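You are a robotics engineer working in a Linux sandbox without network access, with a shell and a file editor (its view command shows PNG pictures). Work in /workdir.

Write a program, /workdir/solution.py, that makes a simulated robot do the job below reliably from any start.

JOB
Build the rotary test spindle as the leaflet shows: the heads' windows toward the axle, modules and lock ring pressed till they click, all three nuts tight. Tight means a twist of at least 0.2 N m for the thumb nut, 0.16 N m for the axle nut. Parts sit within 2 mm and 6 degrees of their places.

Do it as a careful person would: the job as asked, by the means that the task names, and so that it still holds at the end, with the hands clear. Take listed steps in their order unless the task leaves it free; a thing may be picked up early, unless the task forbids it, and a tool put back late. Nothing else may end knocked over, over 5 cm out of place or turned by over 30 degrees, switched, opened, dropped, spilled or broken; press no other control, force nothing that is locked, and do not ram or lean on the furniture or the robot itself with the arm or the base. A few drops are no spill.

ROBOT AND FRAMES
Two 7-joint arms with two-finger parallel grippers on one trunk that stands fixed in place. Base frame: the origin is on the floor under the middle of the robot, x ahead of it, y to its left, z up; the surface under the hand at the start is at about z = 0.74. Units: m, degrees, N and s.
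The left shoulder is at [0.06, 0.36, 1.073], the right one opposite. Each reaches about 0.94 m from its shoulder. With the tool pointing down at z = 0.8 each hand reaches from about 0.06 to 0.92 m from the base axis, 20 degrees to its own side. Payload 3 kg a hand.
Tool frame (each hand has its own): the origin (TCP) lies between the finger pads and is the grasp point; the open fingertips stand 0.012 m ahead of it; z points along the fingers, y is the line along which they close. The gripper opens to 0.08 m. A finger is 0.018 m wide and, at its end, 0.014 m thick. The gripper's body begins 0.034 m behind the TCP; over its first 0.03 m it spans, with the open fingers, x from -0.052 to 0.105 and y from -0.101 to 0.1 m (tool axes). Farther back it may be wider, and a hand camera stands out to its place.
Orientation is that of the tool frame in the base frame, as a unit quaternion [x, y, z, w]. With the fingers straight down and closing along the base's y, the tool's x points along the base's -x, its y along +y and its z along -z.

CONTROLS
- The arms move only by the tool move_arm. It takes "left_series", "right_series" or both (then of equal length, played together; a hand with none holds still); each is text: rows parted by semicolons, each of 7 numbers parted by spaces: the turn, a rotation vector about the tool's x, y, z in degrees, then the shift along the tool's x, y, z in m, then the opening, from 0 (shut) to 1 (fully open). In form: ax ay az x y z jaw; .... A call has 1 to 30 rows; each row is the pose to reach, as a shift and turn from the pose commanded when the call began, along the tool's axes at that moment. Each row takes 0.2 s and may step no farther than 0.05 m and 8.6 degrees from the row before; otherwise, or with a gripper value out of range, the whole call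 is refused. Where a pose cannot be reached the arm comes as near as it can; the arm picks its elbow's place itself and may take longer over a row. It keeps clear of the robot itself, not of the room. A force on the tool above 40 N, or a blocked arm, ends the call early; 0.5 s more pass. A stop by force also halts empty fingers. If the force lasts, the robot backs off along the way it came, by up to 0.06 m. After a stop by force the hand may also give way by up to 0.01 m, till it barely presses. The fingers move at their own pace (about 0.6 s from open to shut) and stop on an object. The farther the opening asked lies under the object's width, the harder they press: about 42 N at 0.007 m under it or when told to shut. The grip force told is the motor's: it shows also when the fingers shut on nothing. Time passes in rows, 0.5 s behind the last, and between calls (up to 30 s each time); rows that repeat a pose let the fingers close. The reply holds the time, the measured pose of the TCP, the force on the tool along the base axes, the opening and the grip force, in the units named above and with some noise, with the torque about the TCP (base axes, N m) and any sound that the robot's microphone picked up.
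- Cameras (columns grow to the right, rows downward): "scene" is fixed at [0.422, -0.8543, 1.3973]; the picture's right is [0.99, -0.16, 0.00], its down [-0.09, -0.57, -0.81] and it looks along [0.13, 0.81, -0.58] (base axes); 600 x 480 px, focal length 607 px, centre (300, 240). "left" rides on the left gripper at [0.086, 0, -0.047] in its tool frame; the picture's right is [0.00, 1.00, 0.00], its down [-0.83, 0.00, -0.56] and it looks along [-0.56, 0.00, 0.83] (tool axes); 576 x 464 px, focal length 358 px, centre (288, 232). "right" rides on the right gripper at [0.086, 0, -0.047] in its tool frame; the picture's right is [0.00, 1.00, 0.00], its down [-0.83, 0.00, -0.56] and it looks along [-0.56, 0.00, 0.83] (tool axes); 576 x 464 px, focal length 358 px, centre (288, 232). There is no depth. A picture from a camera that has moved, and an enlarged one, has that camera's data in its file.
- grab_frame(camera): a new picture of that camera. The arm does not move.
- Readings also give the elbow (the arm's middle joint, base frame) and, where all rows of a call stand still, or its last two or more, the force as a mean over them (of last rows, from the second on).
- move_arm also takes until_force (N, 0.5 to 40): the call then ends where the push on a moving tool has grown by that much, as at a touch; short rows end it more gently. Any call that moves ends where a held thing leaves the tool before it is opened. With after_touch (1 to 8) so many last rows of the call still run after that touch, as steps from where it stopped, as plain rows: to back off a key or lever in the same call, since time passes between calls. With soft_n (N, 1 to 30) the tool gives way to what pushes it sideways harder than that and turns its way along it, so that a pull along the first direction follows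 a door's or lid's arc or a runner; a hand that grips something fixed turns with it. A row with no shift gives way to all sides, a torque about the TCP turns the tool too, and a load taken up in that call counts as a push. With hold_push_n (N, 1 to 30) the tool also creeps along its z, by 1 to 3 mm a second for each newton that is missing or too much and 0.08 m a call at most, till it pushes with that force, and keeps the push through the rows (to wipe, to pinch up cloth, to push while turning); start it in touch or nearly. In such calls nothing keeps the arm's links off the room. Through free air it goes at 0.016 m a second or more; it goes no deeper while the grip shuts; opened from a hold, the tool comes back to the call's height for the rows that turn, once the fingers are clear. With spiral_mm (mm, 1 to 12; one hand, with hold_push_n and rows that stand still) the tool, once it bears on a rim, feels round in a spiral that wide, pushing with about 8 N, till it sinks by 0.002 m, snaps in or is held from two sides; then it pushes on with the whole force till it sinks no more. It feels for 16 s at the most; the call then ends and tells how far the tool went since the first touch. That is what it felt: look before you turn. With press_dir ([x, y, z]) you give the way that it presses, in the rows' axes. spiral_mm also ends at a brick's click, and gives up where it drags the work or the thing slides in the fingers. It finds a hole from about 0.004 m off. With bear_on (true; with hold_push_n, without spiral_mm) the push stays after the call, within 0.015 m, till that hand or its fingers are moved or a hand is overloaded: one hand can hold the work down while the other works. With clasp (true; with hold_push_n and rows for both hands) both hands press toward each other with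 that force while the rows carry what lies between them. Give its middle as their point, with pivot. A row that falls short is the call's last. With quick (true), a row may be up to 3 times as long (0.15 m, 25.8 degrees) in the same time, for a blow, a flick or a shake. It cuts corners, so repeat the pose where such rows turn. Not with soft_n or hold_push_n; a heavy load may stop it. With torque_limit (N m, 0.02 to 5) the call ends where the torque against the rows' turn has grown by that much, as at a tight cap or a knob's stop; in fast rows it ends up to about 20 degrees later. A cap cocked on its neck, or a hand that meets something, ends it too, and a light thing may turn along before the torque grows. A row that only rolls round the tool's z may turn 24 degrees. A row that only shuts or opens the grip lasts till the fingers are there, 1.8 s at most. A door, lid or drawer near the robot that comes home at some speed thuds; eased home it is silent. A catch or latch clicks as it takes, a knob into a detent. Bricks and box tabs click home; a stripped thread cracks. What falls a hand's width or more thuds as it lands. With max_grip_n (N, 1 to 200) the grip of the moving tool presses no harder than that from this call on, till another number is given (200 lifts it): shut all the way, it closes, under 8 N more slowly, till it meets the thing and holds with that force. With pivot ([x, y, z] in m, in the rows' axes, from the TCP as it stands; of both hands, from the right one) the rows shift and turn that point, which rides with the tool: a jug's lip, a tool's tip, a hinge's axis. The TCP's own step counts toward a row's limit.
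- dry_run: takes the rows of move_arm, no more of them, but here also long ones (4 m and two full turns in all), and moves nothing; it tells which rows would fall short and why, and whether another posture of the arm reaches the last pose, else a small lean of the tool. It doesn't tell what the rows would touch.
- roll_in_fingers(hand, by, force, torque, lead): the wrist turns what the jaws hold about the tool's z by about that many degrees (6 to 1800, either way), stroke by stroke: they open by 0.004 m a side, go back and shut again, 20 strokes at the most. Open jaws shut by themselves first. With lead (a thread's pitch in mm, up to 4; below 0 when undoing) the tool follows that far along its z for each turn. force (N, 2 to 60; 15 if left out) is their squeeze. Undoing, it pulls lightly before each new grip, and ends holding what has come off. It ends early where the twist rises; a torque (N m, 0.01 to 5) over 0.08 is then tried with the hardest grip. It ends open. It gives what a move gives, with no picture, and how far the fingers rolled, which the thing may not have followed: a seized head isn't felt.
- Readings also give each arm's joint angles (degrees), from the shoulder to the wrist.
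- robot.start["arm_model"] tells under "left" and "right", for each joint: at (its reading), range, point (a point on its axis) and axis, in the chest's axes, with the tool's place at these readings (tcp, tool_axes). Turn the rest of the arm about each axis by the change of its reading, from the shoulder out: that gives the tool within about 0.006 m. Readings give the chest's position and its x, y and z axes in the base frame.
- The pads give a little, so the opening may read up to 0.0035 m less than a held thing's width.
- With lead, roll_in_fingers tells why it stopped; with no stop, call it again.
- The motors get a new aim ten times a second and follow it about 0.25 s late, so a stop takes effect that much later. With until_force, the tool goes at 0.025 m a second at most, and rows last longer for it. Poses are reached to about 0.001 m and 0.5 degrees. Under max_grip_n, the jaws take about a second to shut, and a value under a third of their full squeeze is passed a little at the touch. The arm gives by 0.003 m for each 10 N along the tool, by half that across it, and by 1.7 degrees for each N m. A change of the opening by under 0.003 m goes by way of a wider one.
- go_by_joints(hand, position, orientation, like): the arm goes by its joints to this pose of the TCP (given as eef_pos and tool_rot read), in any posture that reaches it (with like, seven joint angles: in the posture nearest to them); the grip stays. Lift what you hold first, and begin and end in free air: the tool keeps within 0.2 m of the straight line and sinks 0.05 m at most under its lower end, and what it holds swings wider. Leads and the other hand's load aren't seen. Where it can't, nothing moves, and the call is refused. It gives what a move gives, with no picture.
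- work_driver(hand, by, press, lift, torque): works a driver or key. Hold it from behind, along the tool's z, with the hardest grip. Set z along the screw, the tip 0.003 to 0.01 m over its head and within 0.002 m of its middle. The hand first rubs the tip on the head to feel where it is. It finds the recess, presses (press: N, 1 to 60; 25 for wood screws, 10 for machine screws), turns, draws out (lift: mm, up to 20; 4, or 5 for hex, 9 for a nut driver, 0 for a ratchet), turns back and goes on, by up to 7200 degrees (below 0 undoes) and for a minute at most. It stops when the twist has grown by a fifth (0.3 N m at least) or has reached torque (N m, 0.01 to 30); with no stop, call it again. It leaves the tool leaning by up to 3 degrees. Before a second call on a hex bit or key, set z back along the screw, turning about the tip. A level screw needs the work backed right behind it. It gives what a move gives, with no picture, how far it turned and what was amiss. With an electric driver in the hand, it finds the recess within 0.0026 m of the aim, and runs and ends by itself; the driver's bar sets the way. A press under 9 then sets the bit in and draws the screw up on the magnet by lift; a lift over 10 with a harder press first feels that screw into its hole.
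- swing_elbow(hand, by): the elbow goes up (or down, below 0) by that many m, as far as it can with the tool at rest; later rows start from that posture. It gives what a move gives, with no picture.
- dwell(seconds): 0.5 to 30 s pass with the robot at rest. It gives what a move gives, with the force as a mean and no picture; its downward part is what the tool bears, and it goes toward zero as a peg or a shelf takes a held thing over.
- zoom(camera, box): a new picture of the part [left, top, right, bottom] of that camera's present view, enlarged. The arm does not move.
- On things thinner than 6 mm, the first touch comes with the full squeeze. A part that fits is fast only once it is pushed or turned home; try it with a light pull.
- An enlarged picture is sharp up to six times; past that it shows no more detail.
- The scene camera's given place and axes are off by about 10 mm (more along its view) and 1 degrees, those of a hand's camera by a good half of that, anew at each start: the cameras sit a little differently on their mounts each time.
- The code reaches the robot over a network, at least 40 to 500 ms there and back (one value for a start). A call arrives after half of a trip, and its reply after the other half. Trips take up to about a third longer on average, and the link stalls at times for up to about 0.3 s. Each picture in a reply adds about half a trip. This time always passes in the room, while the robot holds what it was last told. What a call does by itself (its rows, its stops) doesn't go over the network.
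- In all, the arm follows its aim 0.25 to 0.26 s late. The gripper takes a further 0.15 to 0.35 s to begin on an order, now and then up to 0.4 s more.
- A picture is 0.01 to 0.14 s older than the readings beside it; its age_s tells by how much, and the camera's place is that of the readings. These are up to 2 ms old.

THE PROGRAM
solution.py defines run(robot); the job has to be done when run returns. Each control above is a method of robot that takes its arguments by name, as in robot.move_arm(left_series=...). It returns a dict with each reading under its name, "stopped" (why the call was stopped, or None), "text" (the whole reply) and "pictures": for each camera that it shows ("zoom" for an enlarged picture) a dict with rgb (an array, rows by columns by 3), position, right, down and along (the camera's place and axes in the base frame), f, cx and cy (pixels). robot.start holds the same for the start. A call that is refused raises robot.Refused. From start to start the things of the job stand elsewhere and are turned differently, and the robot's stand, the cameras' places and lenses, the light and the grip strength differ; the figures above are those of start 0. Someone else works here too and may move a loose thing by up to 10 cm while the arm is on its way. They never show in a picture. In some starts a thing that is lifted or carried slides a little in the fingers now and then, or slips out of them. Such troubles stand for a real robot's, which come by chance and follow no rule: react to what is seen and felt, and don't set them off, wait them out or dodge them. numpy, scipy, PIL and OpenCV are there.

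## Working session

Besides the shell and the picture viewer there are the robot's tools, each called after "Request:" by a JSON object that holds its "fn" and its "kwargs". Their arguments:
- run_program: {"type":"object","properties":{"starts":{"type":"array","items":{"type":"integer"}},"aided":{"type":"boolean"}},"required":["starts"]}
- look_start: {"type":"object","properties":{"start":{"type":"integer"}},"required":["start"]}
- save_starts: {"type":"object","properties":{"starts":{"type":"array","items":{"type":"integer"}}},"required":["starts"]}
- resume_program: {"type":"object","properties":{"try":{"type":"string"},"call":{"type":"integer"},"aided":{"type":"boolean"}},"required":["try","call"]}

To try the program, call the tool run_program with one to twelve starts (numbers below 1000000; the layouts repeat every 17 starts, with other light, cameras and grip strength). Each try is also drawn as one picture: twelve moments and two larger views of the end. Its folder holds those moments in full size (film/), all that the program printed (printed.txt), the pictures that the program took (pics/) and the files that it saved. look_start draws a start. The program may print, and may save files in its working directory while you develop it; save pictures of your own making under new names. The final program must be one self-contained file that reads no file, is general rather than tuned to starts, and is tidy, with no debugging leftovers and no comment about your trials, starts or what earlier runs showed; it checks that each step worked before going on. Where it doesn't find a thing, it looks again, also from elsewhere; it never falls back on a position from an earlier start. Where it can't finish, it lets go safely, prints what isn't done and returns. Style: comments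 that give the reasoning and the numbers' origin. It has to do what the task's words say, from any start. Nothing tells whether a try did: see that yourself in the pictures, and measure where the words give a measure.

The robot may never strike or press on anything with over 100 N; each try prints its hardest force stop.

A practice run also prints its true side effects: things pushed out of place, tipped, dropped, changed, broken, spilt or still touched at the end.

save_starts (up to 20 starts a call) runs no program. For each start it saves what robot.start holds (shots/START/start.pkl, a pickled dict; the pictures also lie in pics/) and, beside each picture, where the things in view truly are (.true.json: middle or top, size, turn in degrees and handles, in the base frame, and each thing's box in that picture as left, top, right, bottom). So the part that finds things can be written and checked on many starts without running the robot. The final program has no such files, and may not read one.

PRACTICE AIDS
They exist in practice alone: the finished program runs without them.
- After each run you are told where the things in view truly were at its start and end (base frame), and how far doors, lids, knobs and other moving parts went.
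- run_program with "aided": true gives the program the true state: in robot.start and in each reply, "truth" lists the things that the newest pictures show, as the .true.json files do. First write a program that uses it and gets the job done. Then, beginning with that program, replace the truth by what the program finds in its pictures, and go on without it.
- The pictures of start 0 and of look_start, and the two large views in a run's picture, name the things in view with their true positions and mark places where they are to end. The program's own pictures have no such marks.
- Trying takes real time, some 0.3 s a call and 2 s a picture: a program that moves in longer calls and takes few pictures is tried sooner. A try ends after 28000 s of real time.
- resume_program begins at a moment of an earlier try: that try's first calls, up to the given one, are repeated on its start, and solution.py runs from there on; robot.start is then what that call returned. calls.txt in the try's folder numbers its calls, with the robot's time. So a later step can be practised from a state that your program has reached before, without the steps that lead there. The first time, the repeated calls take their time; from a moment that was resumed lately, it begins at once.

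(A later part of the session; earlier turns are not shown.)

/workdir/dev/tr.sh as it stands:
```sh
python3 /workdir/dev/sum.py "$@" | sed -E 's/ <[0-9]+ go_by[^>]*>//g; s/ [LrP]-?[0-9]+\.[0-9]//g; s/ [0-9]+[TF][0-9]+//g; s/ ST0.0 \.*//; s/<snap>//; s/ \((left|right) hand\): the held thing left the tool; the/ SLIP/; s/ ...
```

Request:
{"fn": "run_program", "kwargs": {"starts": [25,26,27,28,31,32,33,19,52,30]}}

```text
start 25: the program ran to its end; ended at 1825 s after 816 calls; force stops 0; side effects: none; picture: runs/026_start25/film.png
truly, at the start (base frame, m): head bracket middle [0.589, 0.146, 0.751], turned -47.0 degrees; read head middle [0.738, -0.017, 0.745], turned -34.0 degrees; ball bearing middle [0.449, 0.009, 0.744], turned 3.0 degrees; head bracket middle [0.479, 0.223, 0.751], turned 103.0 degrees; read head middle [0.841, 0.185, 0.745], turned 153.0 degrees; ball bearing middle [0.841, -0.354, 0.744], turned -17.0 degrees; bubble level middle [0.504, -0.049, 0.746], turned -23.0 degrees; bearing spacer middle [0.762, -0.312, 0.746], turned -98.0 degrees; spindle hub middle [0.733, -0.113, 0.757], turned -25.0 degrees; code disc middle [0.608, -0.299, 0.75], turned 69.0 degrees; thumb nut middle [0.715, 0.41, 0.747], turned 107.0 degrees; interface module middle [0.501, 0.316, 0.76], turned -118.0 degrees; thumb nut middle [0.7, 0.064, 0.747], turned -43.0 degrees; interface module middle [0.484, 0.142, 0.76], turned 83.0 degrees; lock ring middle [0.473, -0.161, 0.745], turned -87.0 degrees; axle nut middle [0.57, -0.45, 0.753], turned 172.0 degrees
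truly, at the end (base frame, m): head bracket middle [0.609, -0.01, 0.763], turned 89.0 degrees; read head middle [0.609, -0.025, 0.773], turned 89.0 degrees; head bracket middle [0.608, -0.131, 0.763], turned -90.0 degrees; read head middle [0.608, -0.115, 0.773], turned -90.0 degrees; ball bearing middle [0.608, -0.07, 0.802], turned 15.0 degrees; bubble level middle [0.56, -0.136, 0.762], turned -19.0 degrees; spindle hub middle [0.608, -0.07, 0.793], turned 17.0 degrees; code disc middle [0.608, -0.07, 0.786], turned 68.0 degrees; thumb nut middle [0.609, 0.01, 0.775], turned -173.0 degrees; interface module middle [0.659, -0.005, 0.772], turned -90.0 degrees; thumb nut middle [0.608, -0.15, 0.775], turned 62.0 degrees; interface module middle [0.658, -0.137, 0.772], turned -90.0 degrees; lock ring middle [0.608, -0.07, 0.798], turned -85.0 degrees; axle nut middle [0.608, -0.07, 0.816], turned -22.0 degrees; kitting tray middle [0.625, -0.355, 0.744], turned -90.0 degrees; kitting tray middle [0.543, 0.216, 0.744], turned -97.0 degrees
The spindle is built.

start 26: the program ran to its end; ended at 1365 s after 694 calls; force stops 0; side effects: none; picture: runs/026_start26/film.png
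truly, at the start (base frame, m): head bracket middle [0.764, 0.441, 0.747], turned -20.0 degrees; read head middle [0.775, 0.359, 0.745], turned 173.0 degrees; head bracket middle [0.623, 0.308, 0.751], turned 117.0 degrees; read head middle [0.455, 0.065, 0.745], turned 125.0 degrees; ball bearing middle [0.426, -0.164, 0.744], turned 135.0 degrees; bubble level middle [0.68, -0.115, 0.746], turned 55.0 degrees; bearing spacer middle [0.696, -0.206, 0.75], turned -169.0 degrees; spindle hub middle [0.439, -0.074, 0.757], turned -123.0 degrees; code disc middle [0.622, -0.309, 0.75], turned 22.0 degrees; thumb nut middle [0.759, 0.06, 0.747], turned -119.0 degrees; interface module middle [0.549, 0.307, 0.76], turned -102.0 degrees; thumb nut middle [0.45, 0.262, 0.747], turned 122.0 degrees; interface module middle [0.772, 0.145, 0.756], turned 154.0 degrees; lock ring middle [0.357, -0.081, 0.745], turned 15.0 degrees; axle nut middle [0.72, -0.03, 0.749], turned -100.0 degrees; kitting tray middle [0.644, -0.264, 0.744], turned -89.0 degrees
truly, at the end (base frame, m): head bracket middle [0.607, 0.091, 0.763], turned 94.0 degrees; head bracket middle [0.608, -0.03, 0.763], turned -89.0 degrees; read head middle [0.608, 0.075, 0.773], turned 94.0 degrees; ball bearing middle [0.607, 0.03, 0.802], turned 149.0 degrees; bubble level middle [0.56, -0.036, 0.762], turned 9.0 degrees; spindle hub middle [0.607, 0.03, 0.793], turned -101.0 degrees; code disc middle [0.606, 0.03, 0.786], turned 53.0 degrees; thumb nut middle [0.608, -0.05, 0.775], turned -60.0 degrees; interface module middle [0.656, 0.097, 0.772], turned -90.0 degrees; thumb nut middle [0.606, 0.11, 0.775], turned -130.0 degrees; interface module middle [0.658, -0.035, 0.772], turned 91.0 degrees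; lock ring middle [0.607, 0.03, 0.798], turned 35.0 degrees; axle nut middle [0.607, 0.03, 0.816], turned 37.0 degrees; kitting tray middle [0.625, 0.315, 0.744], turned -90.0 degrees; kitting tray middle [0.644, -0.264, 0.744], turned -89.0 degrees
The spindle is built.

start 27: the program ran to its end; ended at 1554 s after 769 calls; force stops 0; side effects: none; picture: runs/026_start27/film.png
truly, at the start (base frame, m): head bracket middle [0.619, 0.362, 0.751], turned -113.0 degrees; read head middle [0.522, 0.251, 0.749], turned 101.0 degrees; ball bearing middle [0.551, 0.033, 0.744], turned 48.0 degrees; head bracket middle [0.806, 0.362, 0.747], turned 133.0 degrees; read head middle [0.758, 0.168, 0.745], turned -156.0 degrees; ball bearing middle [0.494, 0.059, 0.744], turned 25.0 degrees; bubble level middle [0.545, 0.1, 0.746], turned -153.0 degrees; bearing spacer middle [0.562, -0.298, 0.746], turned -31.0 degrees; spindle hub middle [0.914, -0.206, 0.757], turned 107.0 degrees; code disc middle [0.705, -0.31, 0.75], turned -90.0 degrees; thumb nut middle [0.547, 0.386, 0.751], turned -104.0 degrees; interface module middle [0.607, 0.528, 0.756], turned 54.0 degrees; thumb nut middle [0.865, 0.438, 0.747], turned -163.0 degrees; interface module middle [0.667, 0.48, 0.756], turned -114.0 degrees; lock ring middle [0.497, -0.256, 0.745], turned 155.0 degrees; axle nut middle [0.781, 0.054, 0.749], turned -23.0 degrees
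truly, at the end (base frame, m): head bracket middle [0.659, -0.03, 0.763], turned -89.0 degrees; read head middle [0.658, 0.075, 0.773], turned 91.0 degrees; ball bearing middle [0.658, 0.031, 0.802], turned 33.0 degrees; head bracket middle [0.658, 0.091, 0.763], turned 91.0 degrees; bubble level middle [0.611, -0.036, 0.762], turned 146.0 degrees; spindle hub middle [0.659, 0.031, 0.793], turned 171.0 degrees; code disc middle [0.658, 0.031, 0.786], turned -56.0 degrees; thumb nut middle [0.657, 0.111, 0.775], turned -14.0 degrees; interface module middle [0.708, 0.097, 0.772], turned -89.0 degrees; thumb nut middle [0.659, -0.049, 0.775], turned -103.0 degrees; interface module middle [0.709, -0.035, 0.772], turned -90.0 degrees; lock ring middle [0.659, 0.031, 0.798], turned 180.0 degrees; axle nut middle [0.658, 0.031, 0.816], turned 74.0 degrees; kitting tray middle [0.61, 0.297, 0.744], turned -85.0 degrees; kitting tray middle [0.675, -0.255, 0.744], turned -90.0 degrees
The spindle is built.

start 28: the program ran to its end; ended at 1541 s after 814 calls; force stops 0; side effects: none; picture: runs/026_start28/film.png
truly, at the start (base frame, m): head bracket middle [0.827, 0.201, 0.747], turned 108.0 degrees; read head middle [0.709, 0.146, 0.749], turned -110.0 degrees; ball bearing middle [0.732, -0.094, 0.744], turned -58.0 degrees; head bracket middle [0.6, 0.264, 0.751], turned -151.0 degrees; read head middle [0.722, -0.024, 0.745], turned -22.0 degrees; ball bearing middle [0.439, -0.052, 0.744], turned -61.0 degrees; bubble level middle [0.47, 0.169, 0.746], turned -158.0 degrees; bearing spacer middle [0.545, -0.518, 0.75], turned 127.0 degrees; spindle hub middle [0.35, -0.348, 0.757], turned -98.0 degrees; code disc middle [0.658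, -0.46, 0.75], turned -90.0 degrees; thumb nut middle [0.715, 0.099, 0.751], turned 63.0 degrees; interface module middle [0.635, 0.177, 0.76], turned -1.0 degrees; thumb nut middle [0.656, 0.079, 0.751], turned 144.0 degrees; interface module middle [0.863, 0.07, 0.756], turned 127.0 degrees; lock ring middle [0.559, -0.419, 0.749], turned -81.0 degrees; axle nut middle [0.447, -0.186, 0.749], turned -138.0 degrees
truly, at the end (base frame, m): head bracket middle [0.609, -0.18, 0.763], turned -89.0 degrees; read head middle [0.609, -0.165, 0.773], turned -89.0 degrees; ball bearing middle [0.609, -0.12, 0.802], turned -19.0 degrees; head bracket middle [0.608, -0.059, 0.763], turned 91.0 degrees; bubble level middle [0.563, -0.186, 0.764], turned 157.0 degrees; spindle hub middle [0.609, -0.12, 0.793], turned -65.0 degrees; code disc middle [0.609, -0.12, 0.786], turned -53.0 degrees; thumb nut middle [0.61, -0.2, 0.775], turned -79.0 degrees; interface module middle [0.658, -0.053, 0.772], turned -89.0 degrees; interface module middle [0.66, -0.185, 0.772], turned 90.0 degrees; lock ring middle [0.609, -0.12, 0.798], turned -27.0 degrees; axle nut middle [0.609, -0.12, 0.816], turned 2.0 degrees; kitting tray middle [0.628, -0.405, 0.744], turned -90.0 degrees
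The spindle is built.

start 31: the program ran to its end; ended at 2926 s after 1265 calls; force stops 0; side effects: none; picture: runs/026_start31/film.png
truly, at the start (base frame, m): head bracket middle [0.403, 0.051, 0.747], turned -26.0 degrees; read head middle [0.499, -0.038, 0.745], turned 41.0 degrees; ball bearing middle [0.349, -0.242, 0.744], turned 49.0 degrees; head bracket middle [0.57, 0.386, 0.747], turned -79.0 degrees; read head middle [0.548, 0.319, 0.749], turned 118.0 degrees; ball bearing middle [0.758, -0.379, 0.744], turned -104.0 degrees; bubble level middle [0.816, 0.133, 0.746], turned 122.0 degrees; bearing spacer middle [0.426, 0.0, 0.746], turned 124.0 degrees; spindle hub middle [0.653, -0.528, 0.757], turned 24.0 degrees; code disc middle [0.616, -0.372, 0.75], turned -22.0 degrees; thumb nut middle [0.462, 0.292, 0.747], turned -1.0 degrees; interface module middle [0.576, 0.209, 0.76], turned -72.0 degrees; thumb nut middle [0.752, 0.199, 0.747], turned 27.0 degrees; interface module middle [0.475, 0.101, 0.756], turned -21.0 degrees; lock ring middle [0.413, -0.301, 0.745], turned -166.0 degrees; axle nut middle [0.718, -0.178, 0.749], turned 148.0 degrees
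truly, at the end (base frame, m): head bracket middle [0.608, -0.009, 0.763], turned 92.0 degrees; read head middle [0.608, -0.025, 0.773], turned 92.0 degrees; ball bearing middle [0.608, -0.07, 0.782], turned 42.0 degrees; head bracket middle [0.609, -0.131, 0.763], turned -87.0 degrees; read head middle [0.608, -0.115, 0.773], turned -87.0 degrees; ball bearing middle [0.609, -0.07, 0.805], turned -37.0 degrees; bubble level middle [0.561, -0.136, 0.762], turned 56.0 degrees; bearing spacer middle [0.608, -0.07, 0.792], turned 110.0 degrees; spindle hub middle [0.653, -0.528, 0.757], turned 24.0 degrees; code disc middle [0.616, -0.372, 0.75], turned -22.0 degrees; thumb nut middle [0.607, 0.01, 0.775], turned 93.0 degrees; interface module middle [0.657, -0.004, 0.772], turned -89.0 degrees; thumb nut middle [0.609, -0.15, 0.775], turned 60.0 degrees; interface module middle [0.659, -0.136, 0.772], turned -89.0 degrees; lock ring middle [0.413, -0.301, 0.745], turned -166.0 degrees; axle nut middle [0.718, -0.178, 0.749], turned 148.0 degrees
Stopped, as no ball bearing was found.
Not fitted: ball bearing, spindle hub, code disc, lock ring, axle nut.

start 32: the program ran to its end; ended at 3852 s after 1607 calls; force stops 0; side effects: none; picture: runs/026_start32/film.png
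truly, at the start (base frame, m): head bracket middle [0.365, 0.142, 0.747], turned -96.0 degrees; read head middle [0.704, 0.046, 0.749], turned -135.0 degrees; ball bearing middle [0.623, -0.339, 0.748], turned 17.0 degrees; head bracket middle [0.835, 0.187, 0.747], turned 57.0 degrees; read head middle [0.508, 0.299, 0.745], turned -2.0 degrees; ball bearing middle [0.753, -0.18, 0.744], turned 8.0 degrees; bubble level middle [0.777, 0.258, 0.746], turned 154.0 degrees; bearing spacer middle [0.431, -0.123, 0.746], turned 124.0 degrees; spindle hub middle [0.763, -0.469, 0.757], turned -171.0 degrees; code disc middle [0.655, -0.46, 0.75], turned -90.0 degrees; thumb nut middle [0.683, 0.189, 0.751], turned 3.0 degrees; interface module middle [0.568, 0.319, 0.756], turned 78.0 degrees; thumb nut middle [0.63, 0.264, 0.751], turned -70.0 degrees; interface module middle [0.651, 0.364, 0.756], turned 110.0 degrees; lock ring middle [0.369, -0.378, 0.745], turned 6.0 degrees; axle nut middle [0.386, -0.308, 0.749], turned -37.0 degrees
truly, at the end (base frame, m): head bracket middle [0.607, -0.059, 0.763], turned 91.0 degrees; read head middle [0.609, -0.164, 0.773], turned -89.0 degrees; ball bearing middle [0.608, -0.119, 0.782], turned 46.0 degrees; head bracket middle [0.609, -0.18, 0.763], turned -89.0 degrees; read head middle [0.607, -0.074, 0.773], turned 91.0 degrees; ball bearing middle [0.446, -0.09, 0.744], turned 23.0 degrees; bubble level middle [0.561, -0.186, 0.762], turned 64.0 degrees; bearing spacer middle [0.608, -0.119, 0.792], turned 113.0 degrees; spindle hub middle [0.608, -0.118, 0.773], turned -168.0 degrees; code disc middle [0.655, -0.46, 0.75], turned -90.0 degrees; thumb nut middle [0.609, -0.199, 0.775], turned 90.0 degrees; interface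 module middle [0.657, -0.052, 0.772], turned 91.0 degrees; thumb nut middle [0.607, -0.039, 0.775], turned 15.0 degrees; interface module middle [0.659, -0.184, 0.772], turned 91.0 degrees; lock ring middle [0.369, -0.378, 0.745], turned 6.0 degrees; axle nut middle [0.386, -0.308, 0.749], turned -37.0 degrees
Stopped, as the spindle hub does not show on its seat.
Not fitted: spindle hub, code disc, lock ring, axle nut.

start 33: the program ran to its end; ended at 1399 s after 754 calls; force stops 0; side effects: none; picture: runs/026_start33/film.png
truly, at the start (base frame, m): head bracket middle [0.473, 0.046, 0.747], turned 110.0 degrees; read head middle [0.715, -0.153, 0.745], turned -37.0 degrees; ball bearing middle [0.459, -0.475, 0.744], turned 105.0 degrees; head bracket middle [0.402, 0.095, 0.747], turned 104.0 degrees; read head middle [0.696, 0.321, 0.749], turned 25.0 degrees; ball bearing middle [0.663, -0.546, 0.744], turned -33.0 degrees; bubble level middle [0.65, 0.273, 0.75], turned 50.0 degrees; bearing spacer middle [0.716, -0.268, 0.75], turned 45.0 degrees; spindle hub middle [0.389, -0.287, 0.757], turned -8.0 degrees; code disc middle [0.645, -0.379, 0.75], turned -19.0 degrees; thumb nut middle [0.813, 0.375, 0.747], turned -170.0 degrees; interface module middle [0.565, 0.299, 0.76], turned 13.0 degrees; thumb nut middle [0.666, 0.187, 0.751], turned -65.0 degrees; interface module middle [0.588, 0.222, 0.76], turned -61.0 degrees; lock ring middle [0.444, -0.2, 0.745], turned -96.0 degrees; axle nut middle [0.781, -0.359, 0.749], turned -127.0 degrees
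truly, at the end (base frame, m): head bracket middle [0.608, -0.13, 0.763], turned -88.0 degrees; head bracket middle [0.606, -0.01, 0.763], turned 92.0 degrees; read head middle [0.607, -0.025, 0.773], turned 92.0 degrees; ball bearing middle [0.607, -0.07, 0.802], turned 8.0 degrees; bubble level middle [0.561, -0.137, 0.762], turned -34.0 degrees; spindle hub middle [0.607, -0.07, 0.793], turned 9.0 degrees; code disc middle [0.607, -0.07, 0.786], turned 12.0 degrees; thumb nut middle [0.609, -0.15, 0.775], turned -105.0 degrees; interface module middle [0.658, -0.135, 0.772], turned -89.0 degrees; thumb nut middle [0.606, 0.01, 0.775], turned 34.0 degrees; interface module middle [0.656, -0.003, 0.772], turned -89.0 degrees; lock ring middle [0.607, -0.07, 0.798], turned -80.0 degrees; axle nut middle [0.607, -0.07, 0.816], turned 45.0 degrees; kitting tray middle [0.625, -0.355, 0.744], turned -90.0 degrees
The spindle is built.

start 19: the program ran to its end; ended at 1564 s after 804 calls; force stops 0; side effects: none; picture: runs/026_start19/film.png
truly, at the start (base frame, m): head bracket middle [0.461, 0.267, 0.747], turned 114.0 degrees; read head middle [0.895, 0.379, 0.745], turned 70.0 degrees; ball bearing middle [0.802, -0.141, 0.744], turned 119.0 degrees; head bracket middle [0.723, 0.426, 0.747], turned 27.0 degrees; read head middle [0.51, 0.394, 0.745], turned 115.0 degrees; ball bearing middle [0.462, -0.36, 0.744], turned -50.0 degrees; bubble level middle [0.68, 0.367, 0.75], turned -144.0 degrees; bearing spacer middle [0.78, 0.059, 0.746], turned -115.0 degrees; spindle hub middle [0.551, -0.182, 0.757], turned 155.0 degrees; code disc middle [0.736, -0.376, 0.75], turned -91.0 degrees; thumb nut middle [0.702, 0.278,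 0.751], turned -121.0 degrees; interface module middle [0.628, 0.312, 0.76], turned 137.0 degrees; thumb nut middle [0.613, 0.15, 0.751], turned -90.0 degrees; interface module middle [0.728, 0.11, 0.756], turned 48.0 degrees; lock ring middle [0.718, -0.247, 0.749], turned -64.0 degrees; axle nut middle [0.791, -0.025, 0.749], turned -174.0 degrees
truly, at the end (base frame, m): head bracket middle [0.657, 0.04, 0.763], turned 91.0 degrees; read head middle [0.658, -0.065, 0.773], turned -89.0 degrees; ball bearing middle [0.658, -0.02, 0.802], turned -179.0 degrees; head bracket middle [0.658, -0.08, 0.763], turned -89.0 degrees; read head middle [0.658, 0.025, 0.773], turned 91.0 degrees; ball bearing middle [0.658, -0.02, 0.782], turned -19.0 degrees; bubble level middle [0.61, -0.087, 0.762], turned 118.0 degrees; bearing spacer middle [0.658, -0.02, 0.792], turned -177.0 degrees; spindle hub middle [0.658, -0.02, 0.793], turned 165.0 degrees; code disc middle [0.658, -0.02, 0.786], turned -66.0 degrees; thumb nut middle [0.659, -0.1, 0.775], turned -35.0 degrees; interface module middle [0.707, 0.046, 0.772], turned 90.0 degrees; thumb nut middle [0.657, 0.06, 0.775], turned 28.0 degrees; interface module middle [0.709, -0.086, 0.772], turned 91.0 degrees; lock ring middle [0.658, -0.02, 0.798], turned -50.0 degrees; axle nut middle [0.658, -0.02, 0.815], turned 16.0 degrees
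The spindle is built.

start 52: the program ran to its end; ended at 3405 s after 1030 calls; force stops 0; side effects: none; picture: runs/026_start52/film.png
truly, at the start (base frame, m): head bracket middle [0.463, 0.154, 0.747], turned 172.0 degrees; read head middle [0.458, 0.222, 0.745], turned 29.0 degrees; ball bearing middle [0.657, -0.205, 0.748], turned 83.0 degrees; head bracket middle [0.807, 0.36, 0.747], turned 155.0 degrees; read head middle [0.766, 0.008, 0.745], turned 159.0 degrees; ball bearing middle [0.455, -0.014, 0.744], turned 72.0 degrees; bubble level middle [0.566, 0.18, 0.75], turned -171.0 degrees; bearing spacer middle [0.543, -0.107, 0.746], turned -78.0 degrees; spindle hub middle [0.456, 0.065, 0.757], turned 135.0 degrees; code disc middle [0.602, -0.367, 0.75], turned -114.0 degrees; thumb nut middle [0.59, 0.351, 0.751], turned 18.0 degrees; interface module middle [0.65, 0.242, 0.76], turned 16.0 degrees; thumb nut middle [0.752, 0.112, 0.747], turned -60.0 degrees; interface module middle [0.368, 0.111, 0.756], turned -159.0 degrees; lock ring middle [0.532, -0.273, 0.749], turned -155.0 degrees; axle nut middle [0.622, -0.273, 0.753], turned 138.0 degrees
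truly, at the end (base frame, m): head bracket middle [0.607, 0.09, 0.763], turned 90.0 degrees; read head middle [0.608, 0.074, 0.773], turned 90.0 degrees; ball bearing middle [0.657, -0.205, 0.748], turned 83.0 degrees; head bracket middle [0.609, -0.031, 0.763], turned -92.0 degrees; read head middle [0.609, -0.015, 0.773], turned -92.0 degrees; ball bearing middle [0.455, -0.014, 0.744], turned 72.0 degrees; bubble level middle [0.56, -0.037, 0.762], turned 119.0 degrees; bearing spacer middle [0.543, -0.107, 0.746], turned -78.0 degrees; spindle hub middle [0.456, 0.065, 0.757], turned 135.0 degrees; code disc middle [0.602, -0.367, 0.75], turned -114.0 degrees; thumb nut middle [0.607, 0.11, 0.775], turned 108.0 degrees; interface module middle [0.658, -0.037, 0.78], turned -89.0 degrees; thumb nut middle [0.609, -0.05, 0.775], turned -12.0 degrees; interface module middle [0.658, 0.096, 0.772], turned -89.0 degrees; lock ring middle [0.532, -0.273, 0.749], turned -155.0 degrees; axle nut middle [0.622, -0.273, 0.753], turned 138.0 degrees
Stopped, as no interface module was found.
Not fitted: interface module, ball bearing, bearing spacer, ball bearing, spindle hub, code disc, lock ring, axle nut.

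start 30: the program ran to its end; ended at 1720 s after 797 calls; force stops 0; side effects: none; picture: runs/026_start30/film.png
truly, at the start (base frame, m): head bracket middle [0.696, 0.225, 0.751], turned -64.0 degrees; read head middle [0.548, -0.022, 0.745], turned 22.0 degrees; ball bearing middle [0.772, -0.554, 0.744], turned 17.0 degrees; head bracket middle [0.591, 0.083, 0.751], turned 100.0 degrees; read head middle [0.534, -0.094, 0.745], turned -177.0 degrees; ball bearing middle [0.635, -0.374, 0.748], turned -26.0 degrees; bubble level middle [0.613, 0.143, 0.75], turned -166.0 degrees; bearing spacer middle [0.763, -0.192, 0.746], turned -69.0 degrees; spindle hub middle [0.485, -0.036, 0.757], turned -41.0 degrees; code disc middle [0.733, -0.415, 0.75], turned -81.0 degrees; thumb nut middle [0.755, 0.328, 0.748], turned 158.0 degrees; interface module middle [0.823, 0.121, 0.756], turned -105.0 degrees; thumb nut middle [0.872, 0.089, 0.747], turned 87.0 degrees; interface module middle [0.765, -0.049, 0.756], turned 103.0 degrees; lock ring middle [0.504, -0.361, 0.745], turned 6.0 degrees; axle nut middle [0.84, -0.538, 0.749], turned -161.0 degrees
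truly, at the end (base frame, m): head bracket middle [0.659, -0.181, 0.763], turned -90.0 degrees; read head middle [0.66, -0.076, 0.773], turned 90.0 degrees; head bracket middle [0.66, -0.06, 0.763], turned 90.0 degrees; read head middle [0.659, -0.165, 0.773], turned -90.0 degrees; ball bearing middle [0.659, -0.121, 0.782], turned 0.0 degrees; bubble level middle [0.611, -0.186, 0.762], turned 149.0 degrees; bearing spacer middle [0.659, -0.121, 0.792], turned -17.0 degrees; spindle hub middle [0.659, -0.12, 0.793], turned -52.0 degrees; code disc middle [0.659, -0.121, 0.786], turned -51.0 degrees; thumb nut middle [0.66, -0.041, 0.775], turned -82.0 degrees; interface module middle [0.709, -0.187, 0.772], turned -90.0 degrees; thumb nut middle [0.659, -0.201, 0.775], turned 122.0 degrees; interface module middle [0.71, -0.055, 0.772], turned 90.0 degrees; lock ring middle [0.659, -0.12, 0.798], turned 33.0 degrees; axle nut middle [0.659, -0.121, 0.816], turned 36.0 degrees; kitting tray middle [0.692, -0.377, 0.744], turned -93.0 degrees
The spindle is built.
```

```bash
cd /workdir; ls; ls src dev; wc -l src/*; sh dev/tr.sh 026 | head -150
```

```text
dev
mont.py
pics
runs
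shots
solution.py
src
src_v017
src_v020
src_v024
src_v026
start0
v
dev:
ba.py
bench0.pkl
bench1.pkl
bench11.pkl
bench12.pkl
bench13.pkl
bench14.pkl
bench2.pkl
bench3.pkl
bench4.pkl
bench5.pkl
bench6.pkl
bench7.pkl
cal12.pkl
cal12b.pkl
cal12c.pkl
cal8.pkl
collect.py
data8.py
e1.py
e2.py
e3.py
e4.py
e5.py
final.py
g_job_v1.py
kv.py
lg.sh
lib0.py
mk.py
p10.py
p6.py
p7.py
p8.py
p9.py
probe1.py
probe2.py
probe3.py
probe4.py
probe5.py
rec.pkl
rec025.pkl
sol_020.py
sol_024.py
st.py
sub.py
sum.py
t1.py
t10.py
t11.py
t12.py
t13.py
t14.py
t15.py
t16.py
t17.py
t18.py
t19.py
t2.py
t20.py
t21.py
t22.py
t23.py
t24.py
t25.py
t26.py
t27.py
t28.py
t29.py
t3.py
t30.py
t31.py
t32.py
t33.py
t4.py
t5.py
t6.py
t7.py
t8.py
t9.py
tr.sh
wrap.py

src:
a_geom.py
b_fit.py
c_parts.py
d_arm.py
e_see.py
f_plan.py
g_work.py
h_hand.py
i_job.py
    91 src/a_geom.py
   447 src/b_fit.py
   144 src/c_parts.py
   290 src/d_arm.py
   320 src/e_see.py
   186 src/f_plan.py
   138 src/g_work.py
   299 src/h_hand.py
   117 src/i_job.py
  2032 total
== 026_start19
87 nut <@96> ! 8 SLIP ?(614,151,751 t0 0.91)
197 nut !MIDSCREW B-1.2,0.9
299 head !DROP B0.6,0.9
383 modu  !PRESSED B0.0,0.9
417 modu !module GONE PL0.4,0.6,0.7 B-1.5,0.9
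452 modu !DROP PL0.1,0.4,0.8 B1.4,0.5 ?(719,-108,742 t92 0.78) ?(709,-87,774 t14 0.84)
572 spac !DROP B0.1,0.8
601 bear !DROP B-1.3,1.0
704 nut !MIDSCREW B-0.8,0.9
774 nut H0.6 B0.2,1.0 !real time 2493 cpu 186 MB 288 sim 1564
== 026_start25
41 brac !DROP B5.5,0.4 !missing 'bracket' ?(610,-10,774 t15 0.96)
157 nut !DROP B6.1,0.9
323 head !DROP B0.6,0.9
406 modu !DROP B2.7,0.3 !missing 'module' ?(725,-9,747 t92 0.84)
537 bear !DROP B0.5,0.9
604 hub !DROP B-0.1,0.9
630 disc <@641> ! 11 SLIP ?(605,-240,753 t3 0.85)
725 nut !MIDSCREW B0.8,1.0
786 nut B0.1,1.0 !real time 2635 cpu 222 MB 298 sim 1825
== 026_start26
41 brac <@52> ! 13 SLIP B-1.4,0.1 !missing 'bracket' ?(619,169,753 t10 0.96)
106 brac !DROP B0.3,0.8
237 nut !DROP B5.8,0.9
354 head !DROP B0.0,1.0
380 leve !DROP B-0.3,0.9
478 spac !DROP B-0.2,0.9
525 hub !DROP B-0.4,0.8
573 ring !DROP B0.1,0.9
600 ring !lock ring GONE B0.4,0.9
625 nut B-0.2,0.9 !real time 2042 cpu 143 MB 268 sim 1365
== 026_start27
41 brac !DROP B5.0,0.4 !missing 'bracket' ?(660,90,773 t18 0.96)
154 nut !DROP B5.8,0.9
367 head !DROP B0.5,1.0
455 modu !DROP B7.5,0.9
540 spac !DROP B-0.1,0.8
605 hub !DROP B-0.3,0.9
674 nut !MIDSCREW B2.1,0.9
729 nut.. B0.6,0.9 !real time 2373 cpu 148 MB 269 sim 1554
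== 026_start28
61 brac !bracket GONE ?(919,169,747 t0 0.84)
105 brac <@118> ! 8 SLIP ?(415,69,747 t0 0.92)
174 nut !MIDSCREW B-0.2,1.0
271 nut <@281> ! 18 SLIP !missing 'thumb nut' ?(655,-78,767 t47 0.98)
326 nut !MIDSCREW B1.0,0.9
457 leve !DROP B1.6,0.8
486 modu C-0.3,1.0 !DROP B7.3,0.9
633 hub !DROP B-0.6,0.9
678 ring !DROP B0.8,0.9
719 nut !DROP B5.6,1.0
746 nut B0.1,1.0 !real time 2343 cpu 205 MB 275 sim 1540
== 026_start30
80 nut !thumb nut GONE ?(566,52,757 t89 0.25) ?(755,328,748 t18 0.85)
205 nut !thumb nut GONE ?(564,54,757 t83 0.27) ?(872,89,747 t0 0.98)
257 nut !DROP B5.5,0.9
413 modu !DROP B7.2,0.9
458 modu STAGE <@468> ! 17 SLIP ?(629,87,760 t0 0.91)
545 spac <@554> ! 9 SLIP B0.9,0.0 ?(565,143,749 t117 0.25) ?(763,-192,746 t0 0.86)
603 spac !DROP B-0.3,0.8
672 disc !DROP B-0.1,0.8
731 nut PL-0.0,0.1,0.7 B-0.1,1.0 !real time 2461 cpu 230 MB 303 sim 1719
== 026_start31
62 brac !DROP B0.5,0.9
93 nut !MIDSCREW B-0.3,0.9
295 head !head could not be got between the fingers ?(812,-740,749 t59 0.36) ?(499,-38,745 t0 0.96)
375 head !DROP B0.6,0.9
425 modu !DROP PL0.2,-0.3,0.8 B1.1,0.5 ?(663,23,748 t119 0.66) ?(657,-1,775 t15 0.92)
540 bear !DROP B-0.0,0.9
589 bear !DROP B2.7,0.6
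617 bear !bearing GONE B3.0,0.5 !missing 'bearing' ?(671,-169,755 t103 0.15) ?(608,-62,788 t103 0.00) ?(540,324,753 t90 0.00) ?(670,16,753 t90 0.00) ?(602,230,741 t90 0.00) ?(450,-4,737 t90 0.00)
692 bear !no bearing was found !missing 'bearing' ?(640,-164,753 t90 0.00) ?(632,-54,769 t88 0.00) ?(531,337,762 t87 0.12) ?(621,-142,787 t86 0.45) ?(509,79,737 t90 0.00) ?(453,-8,737 t90 0.00)
755 bear !no bearing was found !missing 'bearing' ?(591,-132,771 t94 0.39) ?(670,-163,753 t90 0.00) ?(610,-71,772 t58 0.47) ?(529,194,769 t102 0.33) ?(658,33,753 t130 0.00) ?(546,324,741 t90 0.00)
818 bear !no bearing was found !missing 'bearing' ?(608,-88,811 t72 0.00) ?(726,100,762 t115 0.00) ?(516,93,751 t110 0.00) ?(670,-164,753 t90 0.00) ?(519,-231,773 t97 0.00) ?(535,246,741 t90 0.00)
885 bear !no bearing was found !missing 'bearing' ?(555,-165,753 t90 0.00) ?(613,24,753 t90 0.00) ?(443,32,737 t90 0.00) ?(607,-71,767 t47 0.46) ?(595,221,741 t90 0.00) ?(507,93,737 t90 0.00)
948 bear !no bearing was found !missing 'bearing' ?(590,226,741 t90 0.00) ?(669,25,753 t90 0.00) ?(609,-88,809 t65 0.00) ?(536,356,767 t100 0.41) ?(539,323,745 t90 0.00)
1009 bear !no bearing was found !missing 'bearing' ?(625,-77,805 t90 0.00) ?(631,27,754 t103 0.00) ?(671,-164,753 t90 0.00) ?(526,172,764 t106 0.00) ?(534,90,757 t97 0.00)
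1067 bear !no bearing was found !missing 'bearing' ?(553,-171,758 t108 0.00) ?(720,84,754 t93 0.00) ?(608,-72,769 t48 0.50) ?(718,-219,765 t90 0.19) ?(530,87,759 t98 0.33) ?(430,63,753 t90 0.00)
1131 bear !no bearing was found !missing 'bearing' ?(592,66,753 t90 0.00) ?(523,334,769 t100 0.00) ?(470,87,737 t90 0.00) ?(539,-235,741 t90 0.00) ?(718,82,761 t92 0.20) ?(508,106,763 t91 0.00)
1198 bear !no bearing was found !missing 'bearing' ?(536,345,748 t78 0.24) ?(537,-235,741 t90 0.00) ?(615,-78,793 t120 0.00) ?(632,-171,756 t105 0.41) ?(437,-4,737 t90 0.00) ?(726,101,763 t116 0.00)
1263 bear !no bearing was found !real time 3682 cpu 703 MB 308 sim 2925
== 026_start32
134 brac !DROP B3.1,0.4 !missing 'bracket' ?(610,-177,775 t23 0.95)
227 nut !MIDSCREW B0.1,1.0
462 modu !DROP B2.9,0.3 !missing 'module' ?(722,-52,746 t91 0.82)
566 modu !DROP B0.2,0.2 !missing 'module' ?(642,-188,767 t108 0.84)
621 modu !module GONE B-0.1,0.2 !missing 'module' ?(642,-188,768 t109 0.84)
693 modu !module GONE ?(442,-210,756 t0 0.89)
751 bear !DROP B22.4,0.5 !missing 'bearing' ?(674,-217,753 t94 0.21) ?(595,-125,802 t103 0.00) ?(547,-216,753 t90 0.00) ?(668,-24,753 t90 0.00) ?(726,43,750 t97 0.28) ?(609,300,747 t102 0.27)
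849 bear !bearing did not find its guide STAGE !missing 'bearing' ?(596,-186,763 t100 0.58) ?(608,-119,782 t2 0.94)
968 hub !DROP B28.3,0.3 !missing 'hub' ?(632,-138,795 t123 0.35) ?(606,-108,814 t46 0.79)
1028 hub !hub GONE B1.0,0.3 !missing 'hub' ?(704,49,760 t119 0.29) ?(621,-145,813 t93 0.33) ?(644,-109,798 t104 0.26) ?(569,-195,760 t112 0.33) ?(669,-209,804 t156 0.21) ?(676,270,766 t118 0.26)
1112 hub !no hub was found !missing 'hub' ?(609,-116,783 t158 0.28) ?(621,-114,822 t156 0.33) ?(641,-22,788 t93 0.42) ?(630,-137,797 t124 0.34) ?(609,-169,795 t89 0.38) ?(699,48,766 t123 0.21)
1172 hub !no hub was found !missing 'hub' ?(609,-105,815 t45 0.43) ?(612,315,771 t91 0.18) ?(656,-185,755 t132 0.32) ?(702,45,760 t135 0.23) ?(566,-194,755 t110 0.45) ?(714,285,766 t165 0.17)
1239 hub !no hub was found !missing 'hub' ?(606,-108,814 t46 0.77)
1282 hub B40.1,0.1 B18.4,0.2 !hub does not show on its seat B18.8,0.2 !missing 'hub' ?(448,-83,761 t152 0.17) ?(608,-119,773 t0 0.73)
1357 hub B40.4,0.3 B18.5,0.2 !hub does not show on its seat B19.6,0.2 !missing 'hub' ?(452,-93,760 t169 0.17) ?(608,-119,773 t0 0.72)
1422 hub !hub GONE B19.5,0.2 !missing 'hub' ?(608,-119,773 t0 0.70)
1462 hub B38.1,0.3 B18.3,0.2 !hub does not show on its seat B18.5,0.2 !missing 'hub' ?(608,-119,773 t0 0.73)
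1521 hub B41.1,0.4 B28.0,0.2 !hub does not show on its seat B19.2,0.2 !missing 'hub' ?(608,-119,773 t0 0.71)
1581 hub B39.5,0.2 B18.6,0.2 !hub does not show on its seat !real time 4924 cpu 1094 MB 313 sim 3851
== 026_start33
104 nut !MIDSCREW B3.9,1.0
198 nut C-0.9,1.0 !DROP B5.8,0.9
291 head !DROP B-0.3,1.0
384 modu C-2.5,1.0 !DROP PL0.1,-0.0,0.7 B3.3,0.4 ?(668,-157,744 t86 0.74) ?(658,-128,776 t18 0.93)
551 hub C-0.4,0.9 !DROP B-0.3,0.8
577 disc C-0.4,0.9 !DROP B0.2,0.9
603 ring !lock ring GONE ?(410,-117,745 t0 0.92)
659 nut PL-0.1,0.2,0.8 !DROP B5.9,1.0
686 nut B0.4,1.0 !real time 2054 cpu 135 MB 314 sim 1398
== 026_start52
74 brac !DROP B-0.0,0.8
102 nut !MIDSCREW B-0.2,0.9
262 head !DROP B0.0,1.0
373 modu !module has slipped out of the fingers <@383> ! 1 SLIP B2.5,0.4 ?(668,-61,744 t85 0.73) ?(606,-52,763 t91 0.50) ?(612,112,759 t101 0.64) ?(627,177,745 t113 0.25) ?(629,-57,746 t80 1.00) ?(668,63,744 t87 0.88)
453 modu !no module was found ?(667,-61,744 t85 0.75) ?(646,177,742 t96 0.34) ?(609,-48,755 t6 0.34) ?(606,121,743 t81 0.70) ?(466,86,777 t82 0.31) ?(667,-60,744 t88 0.77)
515 modu !no module was found ?(433,88,790 t178 0.16) ?(668,-61,744 t86 0.70) ?(650,177,742 t97 0.33) ?(410,71,762 t57 0.11) ?(656,96,761 t79 0.55) ?(660,-207,755 t85 0.50)
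581 modu !no module was found ?(559,-59,746 t91 0.66) ?(606,121,743 t74 0.74) ?(667,-23,745 t106 0.81) ?(522,-287,756 t161 0.39) ?(412,68,763 t59 0.20) ?(657,-61,747 t90 0.74)
646 modu !no module was found ?(553,24,747 t64 0.24) ?(632,-59,744 t90 0.77) ?(633,176,742 t97 0.29) ?(614,-9,757 t4 0.64) ?(633,122,741 t92 0.76) ?(462,84,751 t116 0.47)
711 modu !no module was found ?(436,82,774 t98 0.29) ?(660,-198,742 t93 0.59) ?(804,153,776 t89 0.63) ?(668,-60,745 t98 0.64) ?(615,-60,744 t72 0.83) ?(516,-281,751 t91 0.46)
775 modu !no module was found ?(587,121,743 t78 0.92) ?(551,74,749 t106 0.38) ?(412,65,764 t150 0.20) ?(641,167,751 t162 0.25) ?(613,-49,765 t93 0.52) ?(804,2,784 t62 0.40)
836 modu !no module was found ?(510,298,760 t90 0.29) ?(559,-60,745 t77 0.77) ?(546,-156,762 t173 0.41) ?(667,-2,748 t90 0.82) ?(554,73,743 t75 0.12) ?(627,119,745 t90 0.84)
900 modu !no module was found ?(653,-203,767 t90 0.40) ?(666,38,745 t99 0.91) ?(512,249,768 t179 0.35) ?(662,-29,776 t117 0.49) ?(660,-198,745 t85 0.56) ?(667,-61,742 t94 0.70)
965 modu !no module was found ?(625,-272,745 t86 0.63) ?(620,122,745 t78 0.70) ?(516,-281,753 t93 0.49) ?(658,97,757 t10 0.42) ?(702,176,756 t104 0.22) ?(803,155,777 t88 0.47)
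1029 modu !no module was found !real time 4293 cpu 1292 MB 290 sim 3404
```

```bash
cd /workdir; cat src/i_job.py
```

```text
# ------------------------------------------------------------------------- the job

class Job:
    ATTEMPTS = 12       # for each part, those included in which it is only set down elsewhere

    def __init__(self, robot):
        self.place = Workplace(robot)
        self.handling = None

    def survey(self):
        for offset in ((0, 0), (0.03, 20), (-0.03, -20), (0.015, 10)):
            try:
                return self.place.first_survey(offset)
            except Trouble as trouble:
                print(f"Looking again, as {trouble}.")
        raise Trouble("the bench could not be made out")

    def choose(self, step):
        """The plan for the handiest loose part of the step's kind; one that lies on the plate goes first."""
        bench = self.place.bench
        parts = [part for part in bench.loose if part.kind is step.kind]
        plans = [plan for part in parts if (plan := best_plan(bench, self.place.arms, part, step))]
        if not plans:
            raise Trouble(f"no {step.kind.name} {'can be got at' if parts else 'was found'}")
        return min(plans, key=lambda plan: (bench.floor_at(plan.part.middle) < bench.plate[2, 3], plan.cost))

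    def look_at_seat(self, step, views):
        """The part that the pictures show on the step's seat, or None, and whether it is all the way down."""
        bench = self.place.bench
        bench.follow_plate(views)
        part = bench.at_seat(step, views)
        keep("built", views[0], part)
        return part, bool(part) and (part.pose - bench.plate @ step.seat)[2, 3] < 1.7 * MM

    def check_seat(self, step, glance=None):
        """Enters the part on the step's seat as built or, if it is not home yet, as loose; tells whether one is there.

        A single picture can confirm that all is well; anything else is decided from several sides.
        """
        bench = self.place.bench
        part, down = self.look_at_seat(step, [glance]) if glance else (None, False)
        if not down:
            part, down = self.look_at_seat(step, self.place.close_views((bench.plate @ step.seat)[:3, 3]))
        if down and (self.handling.fast or not (step.clicks or step.torque)):
            seat = bench.plate @ step.seat
            part.pose = at_height(part.pose, seat[2, 3]) if part.kind is HEAD else seat
            bench.built[step] = part
        elif part:
            bench.loose.append(part)
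        return bool(part)

    def recover(self, step):
        """Frees the hand and finds out how things stand after a mishap."""
        place, handling = self.place, self.handling
        last_seen = seat = (place.bench.plate @ step.seat)[:3, 3]
        if handling:
            if handling.held is not None:
                handling.part.pose = handling.arm.pose @ handling.held
            last_seen = handling.part.middle
            place.bench.loose = [part for part in place.bench.loose if part is not handling.part]
            handling.arm.mishaps.append(handling.arm.aim.pose)
            handling.back_off()
            if handling.part not in place.bench.loose and length((last_seen - seat)[:2]) < 0.03:
                if self.check_seat(step):
                    return
        place.survey_again(step.kind, last_seen)

    def do(self, step):
        bench, trouble = self.place.bench, None
        self.place.searched = []
        for arm in self.place.arms:
            arm.mishaps = []
        for _ in range(self.ATTEMPTS):
            try:
                if trouble:
                    self.recover(step)
                self.handling = trouble = None
                checkpoint(self, step.kind.name)
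                if step not in bench.built:
                    self.handling = Handling(self.place, step, self.choose(step))
                    if self.handling.build_in() and not self.check_seat(step, self.handling.arm.look()):
                        raise self.handling.trouble("does not show on its seat")
                if step in bench.built:
                    return
            except Trouble as mishap:
                trouble = mishap
                note("TROUBLE", trouble)
                print(f"Trying again, as {trouble}.")
        raise trouble or Trouble(f"the {step.kind.name} could not be gripped for fitting")

    def stand_clear(self):
        """Leaves nothing in the fingers, and takes both hands away from the work."""
        for _ in range(3):
            try:
                if self.handling:
                    self.handling.back_off()
                for arm in self.place.arms:
                    self.place.park(arm)
                return
            except Trouble as trouble:
                print(f"The hands are not clear yet, as {trouble}.")


def run(robot):
    job = resumed(robot) or Job(robot)
    try:
        if not job.place.bench:
            job.survey()
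        for step in job.place.bench.undone:
            job.do(step)
    except Trouble as trouble:
        print(f"Stopped, as {trouble}.")
    job.stand_clear()
    undone = job.place.bench.undone if job.place.bench else STEPS
    print("Not fitted: " + ", ".join(step.kind.name for step in undone) + "." if undone else "The spindle is built.")
```

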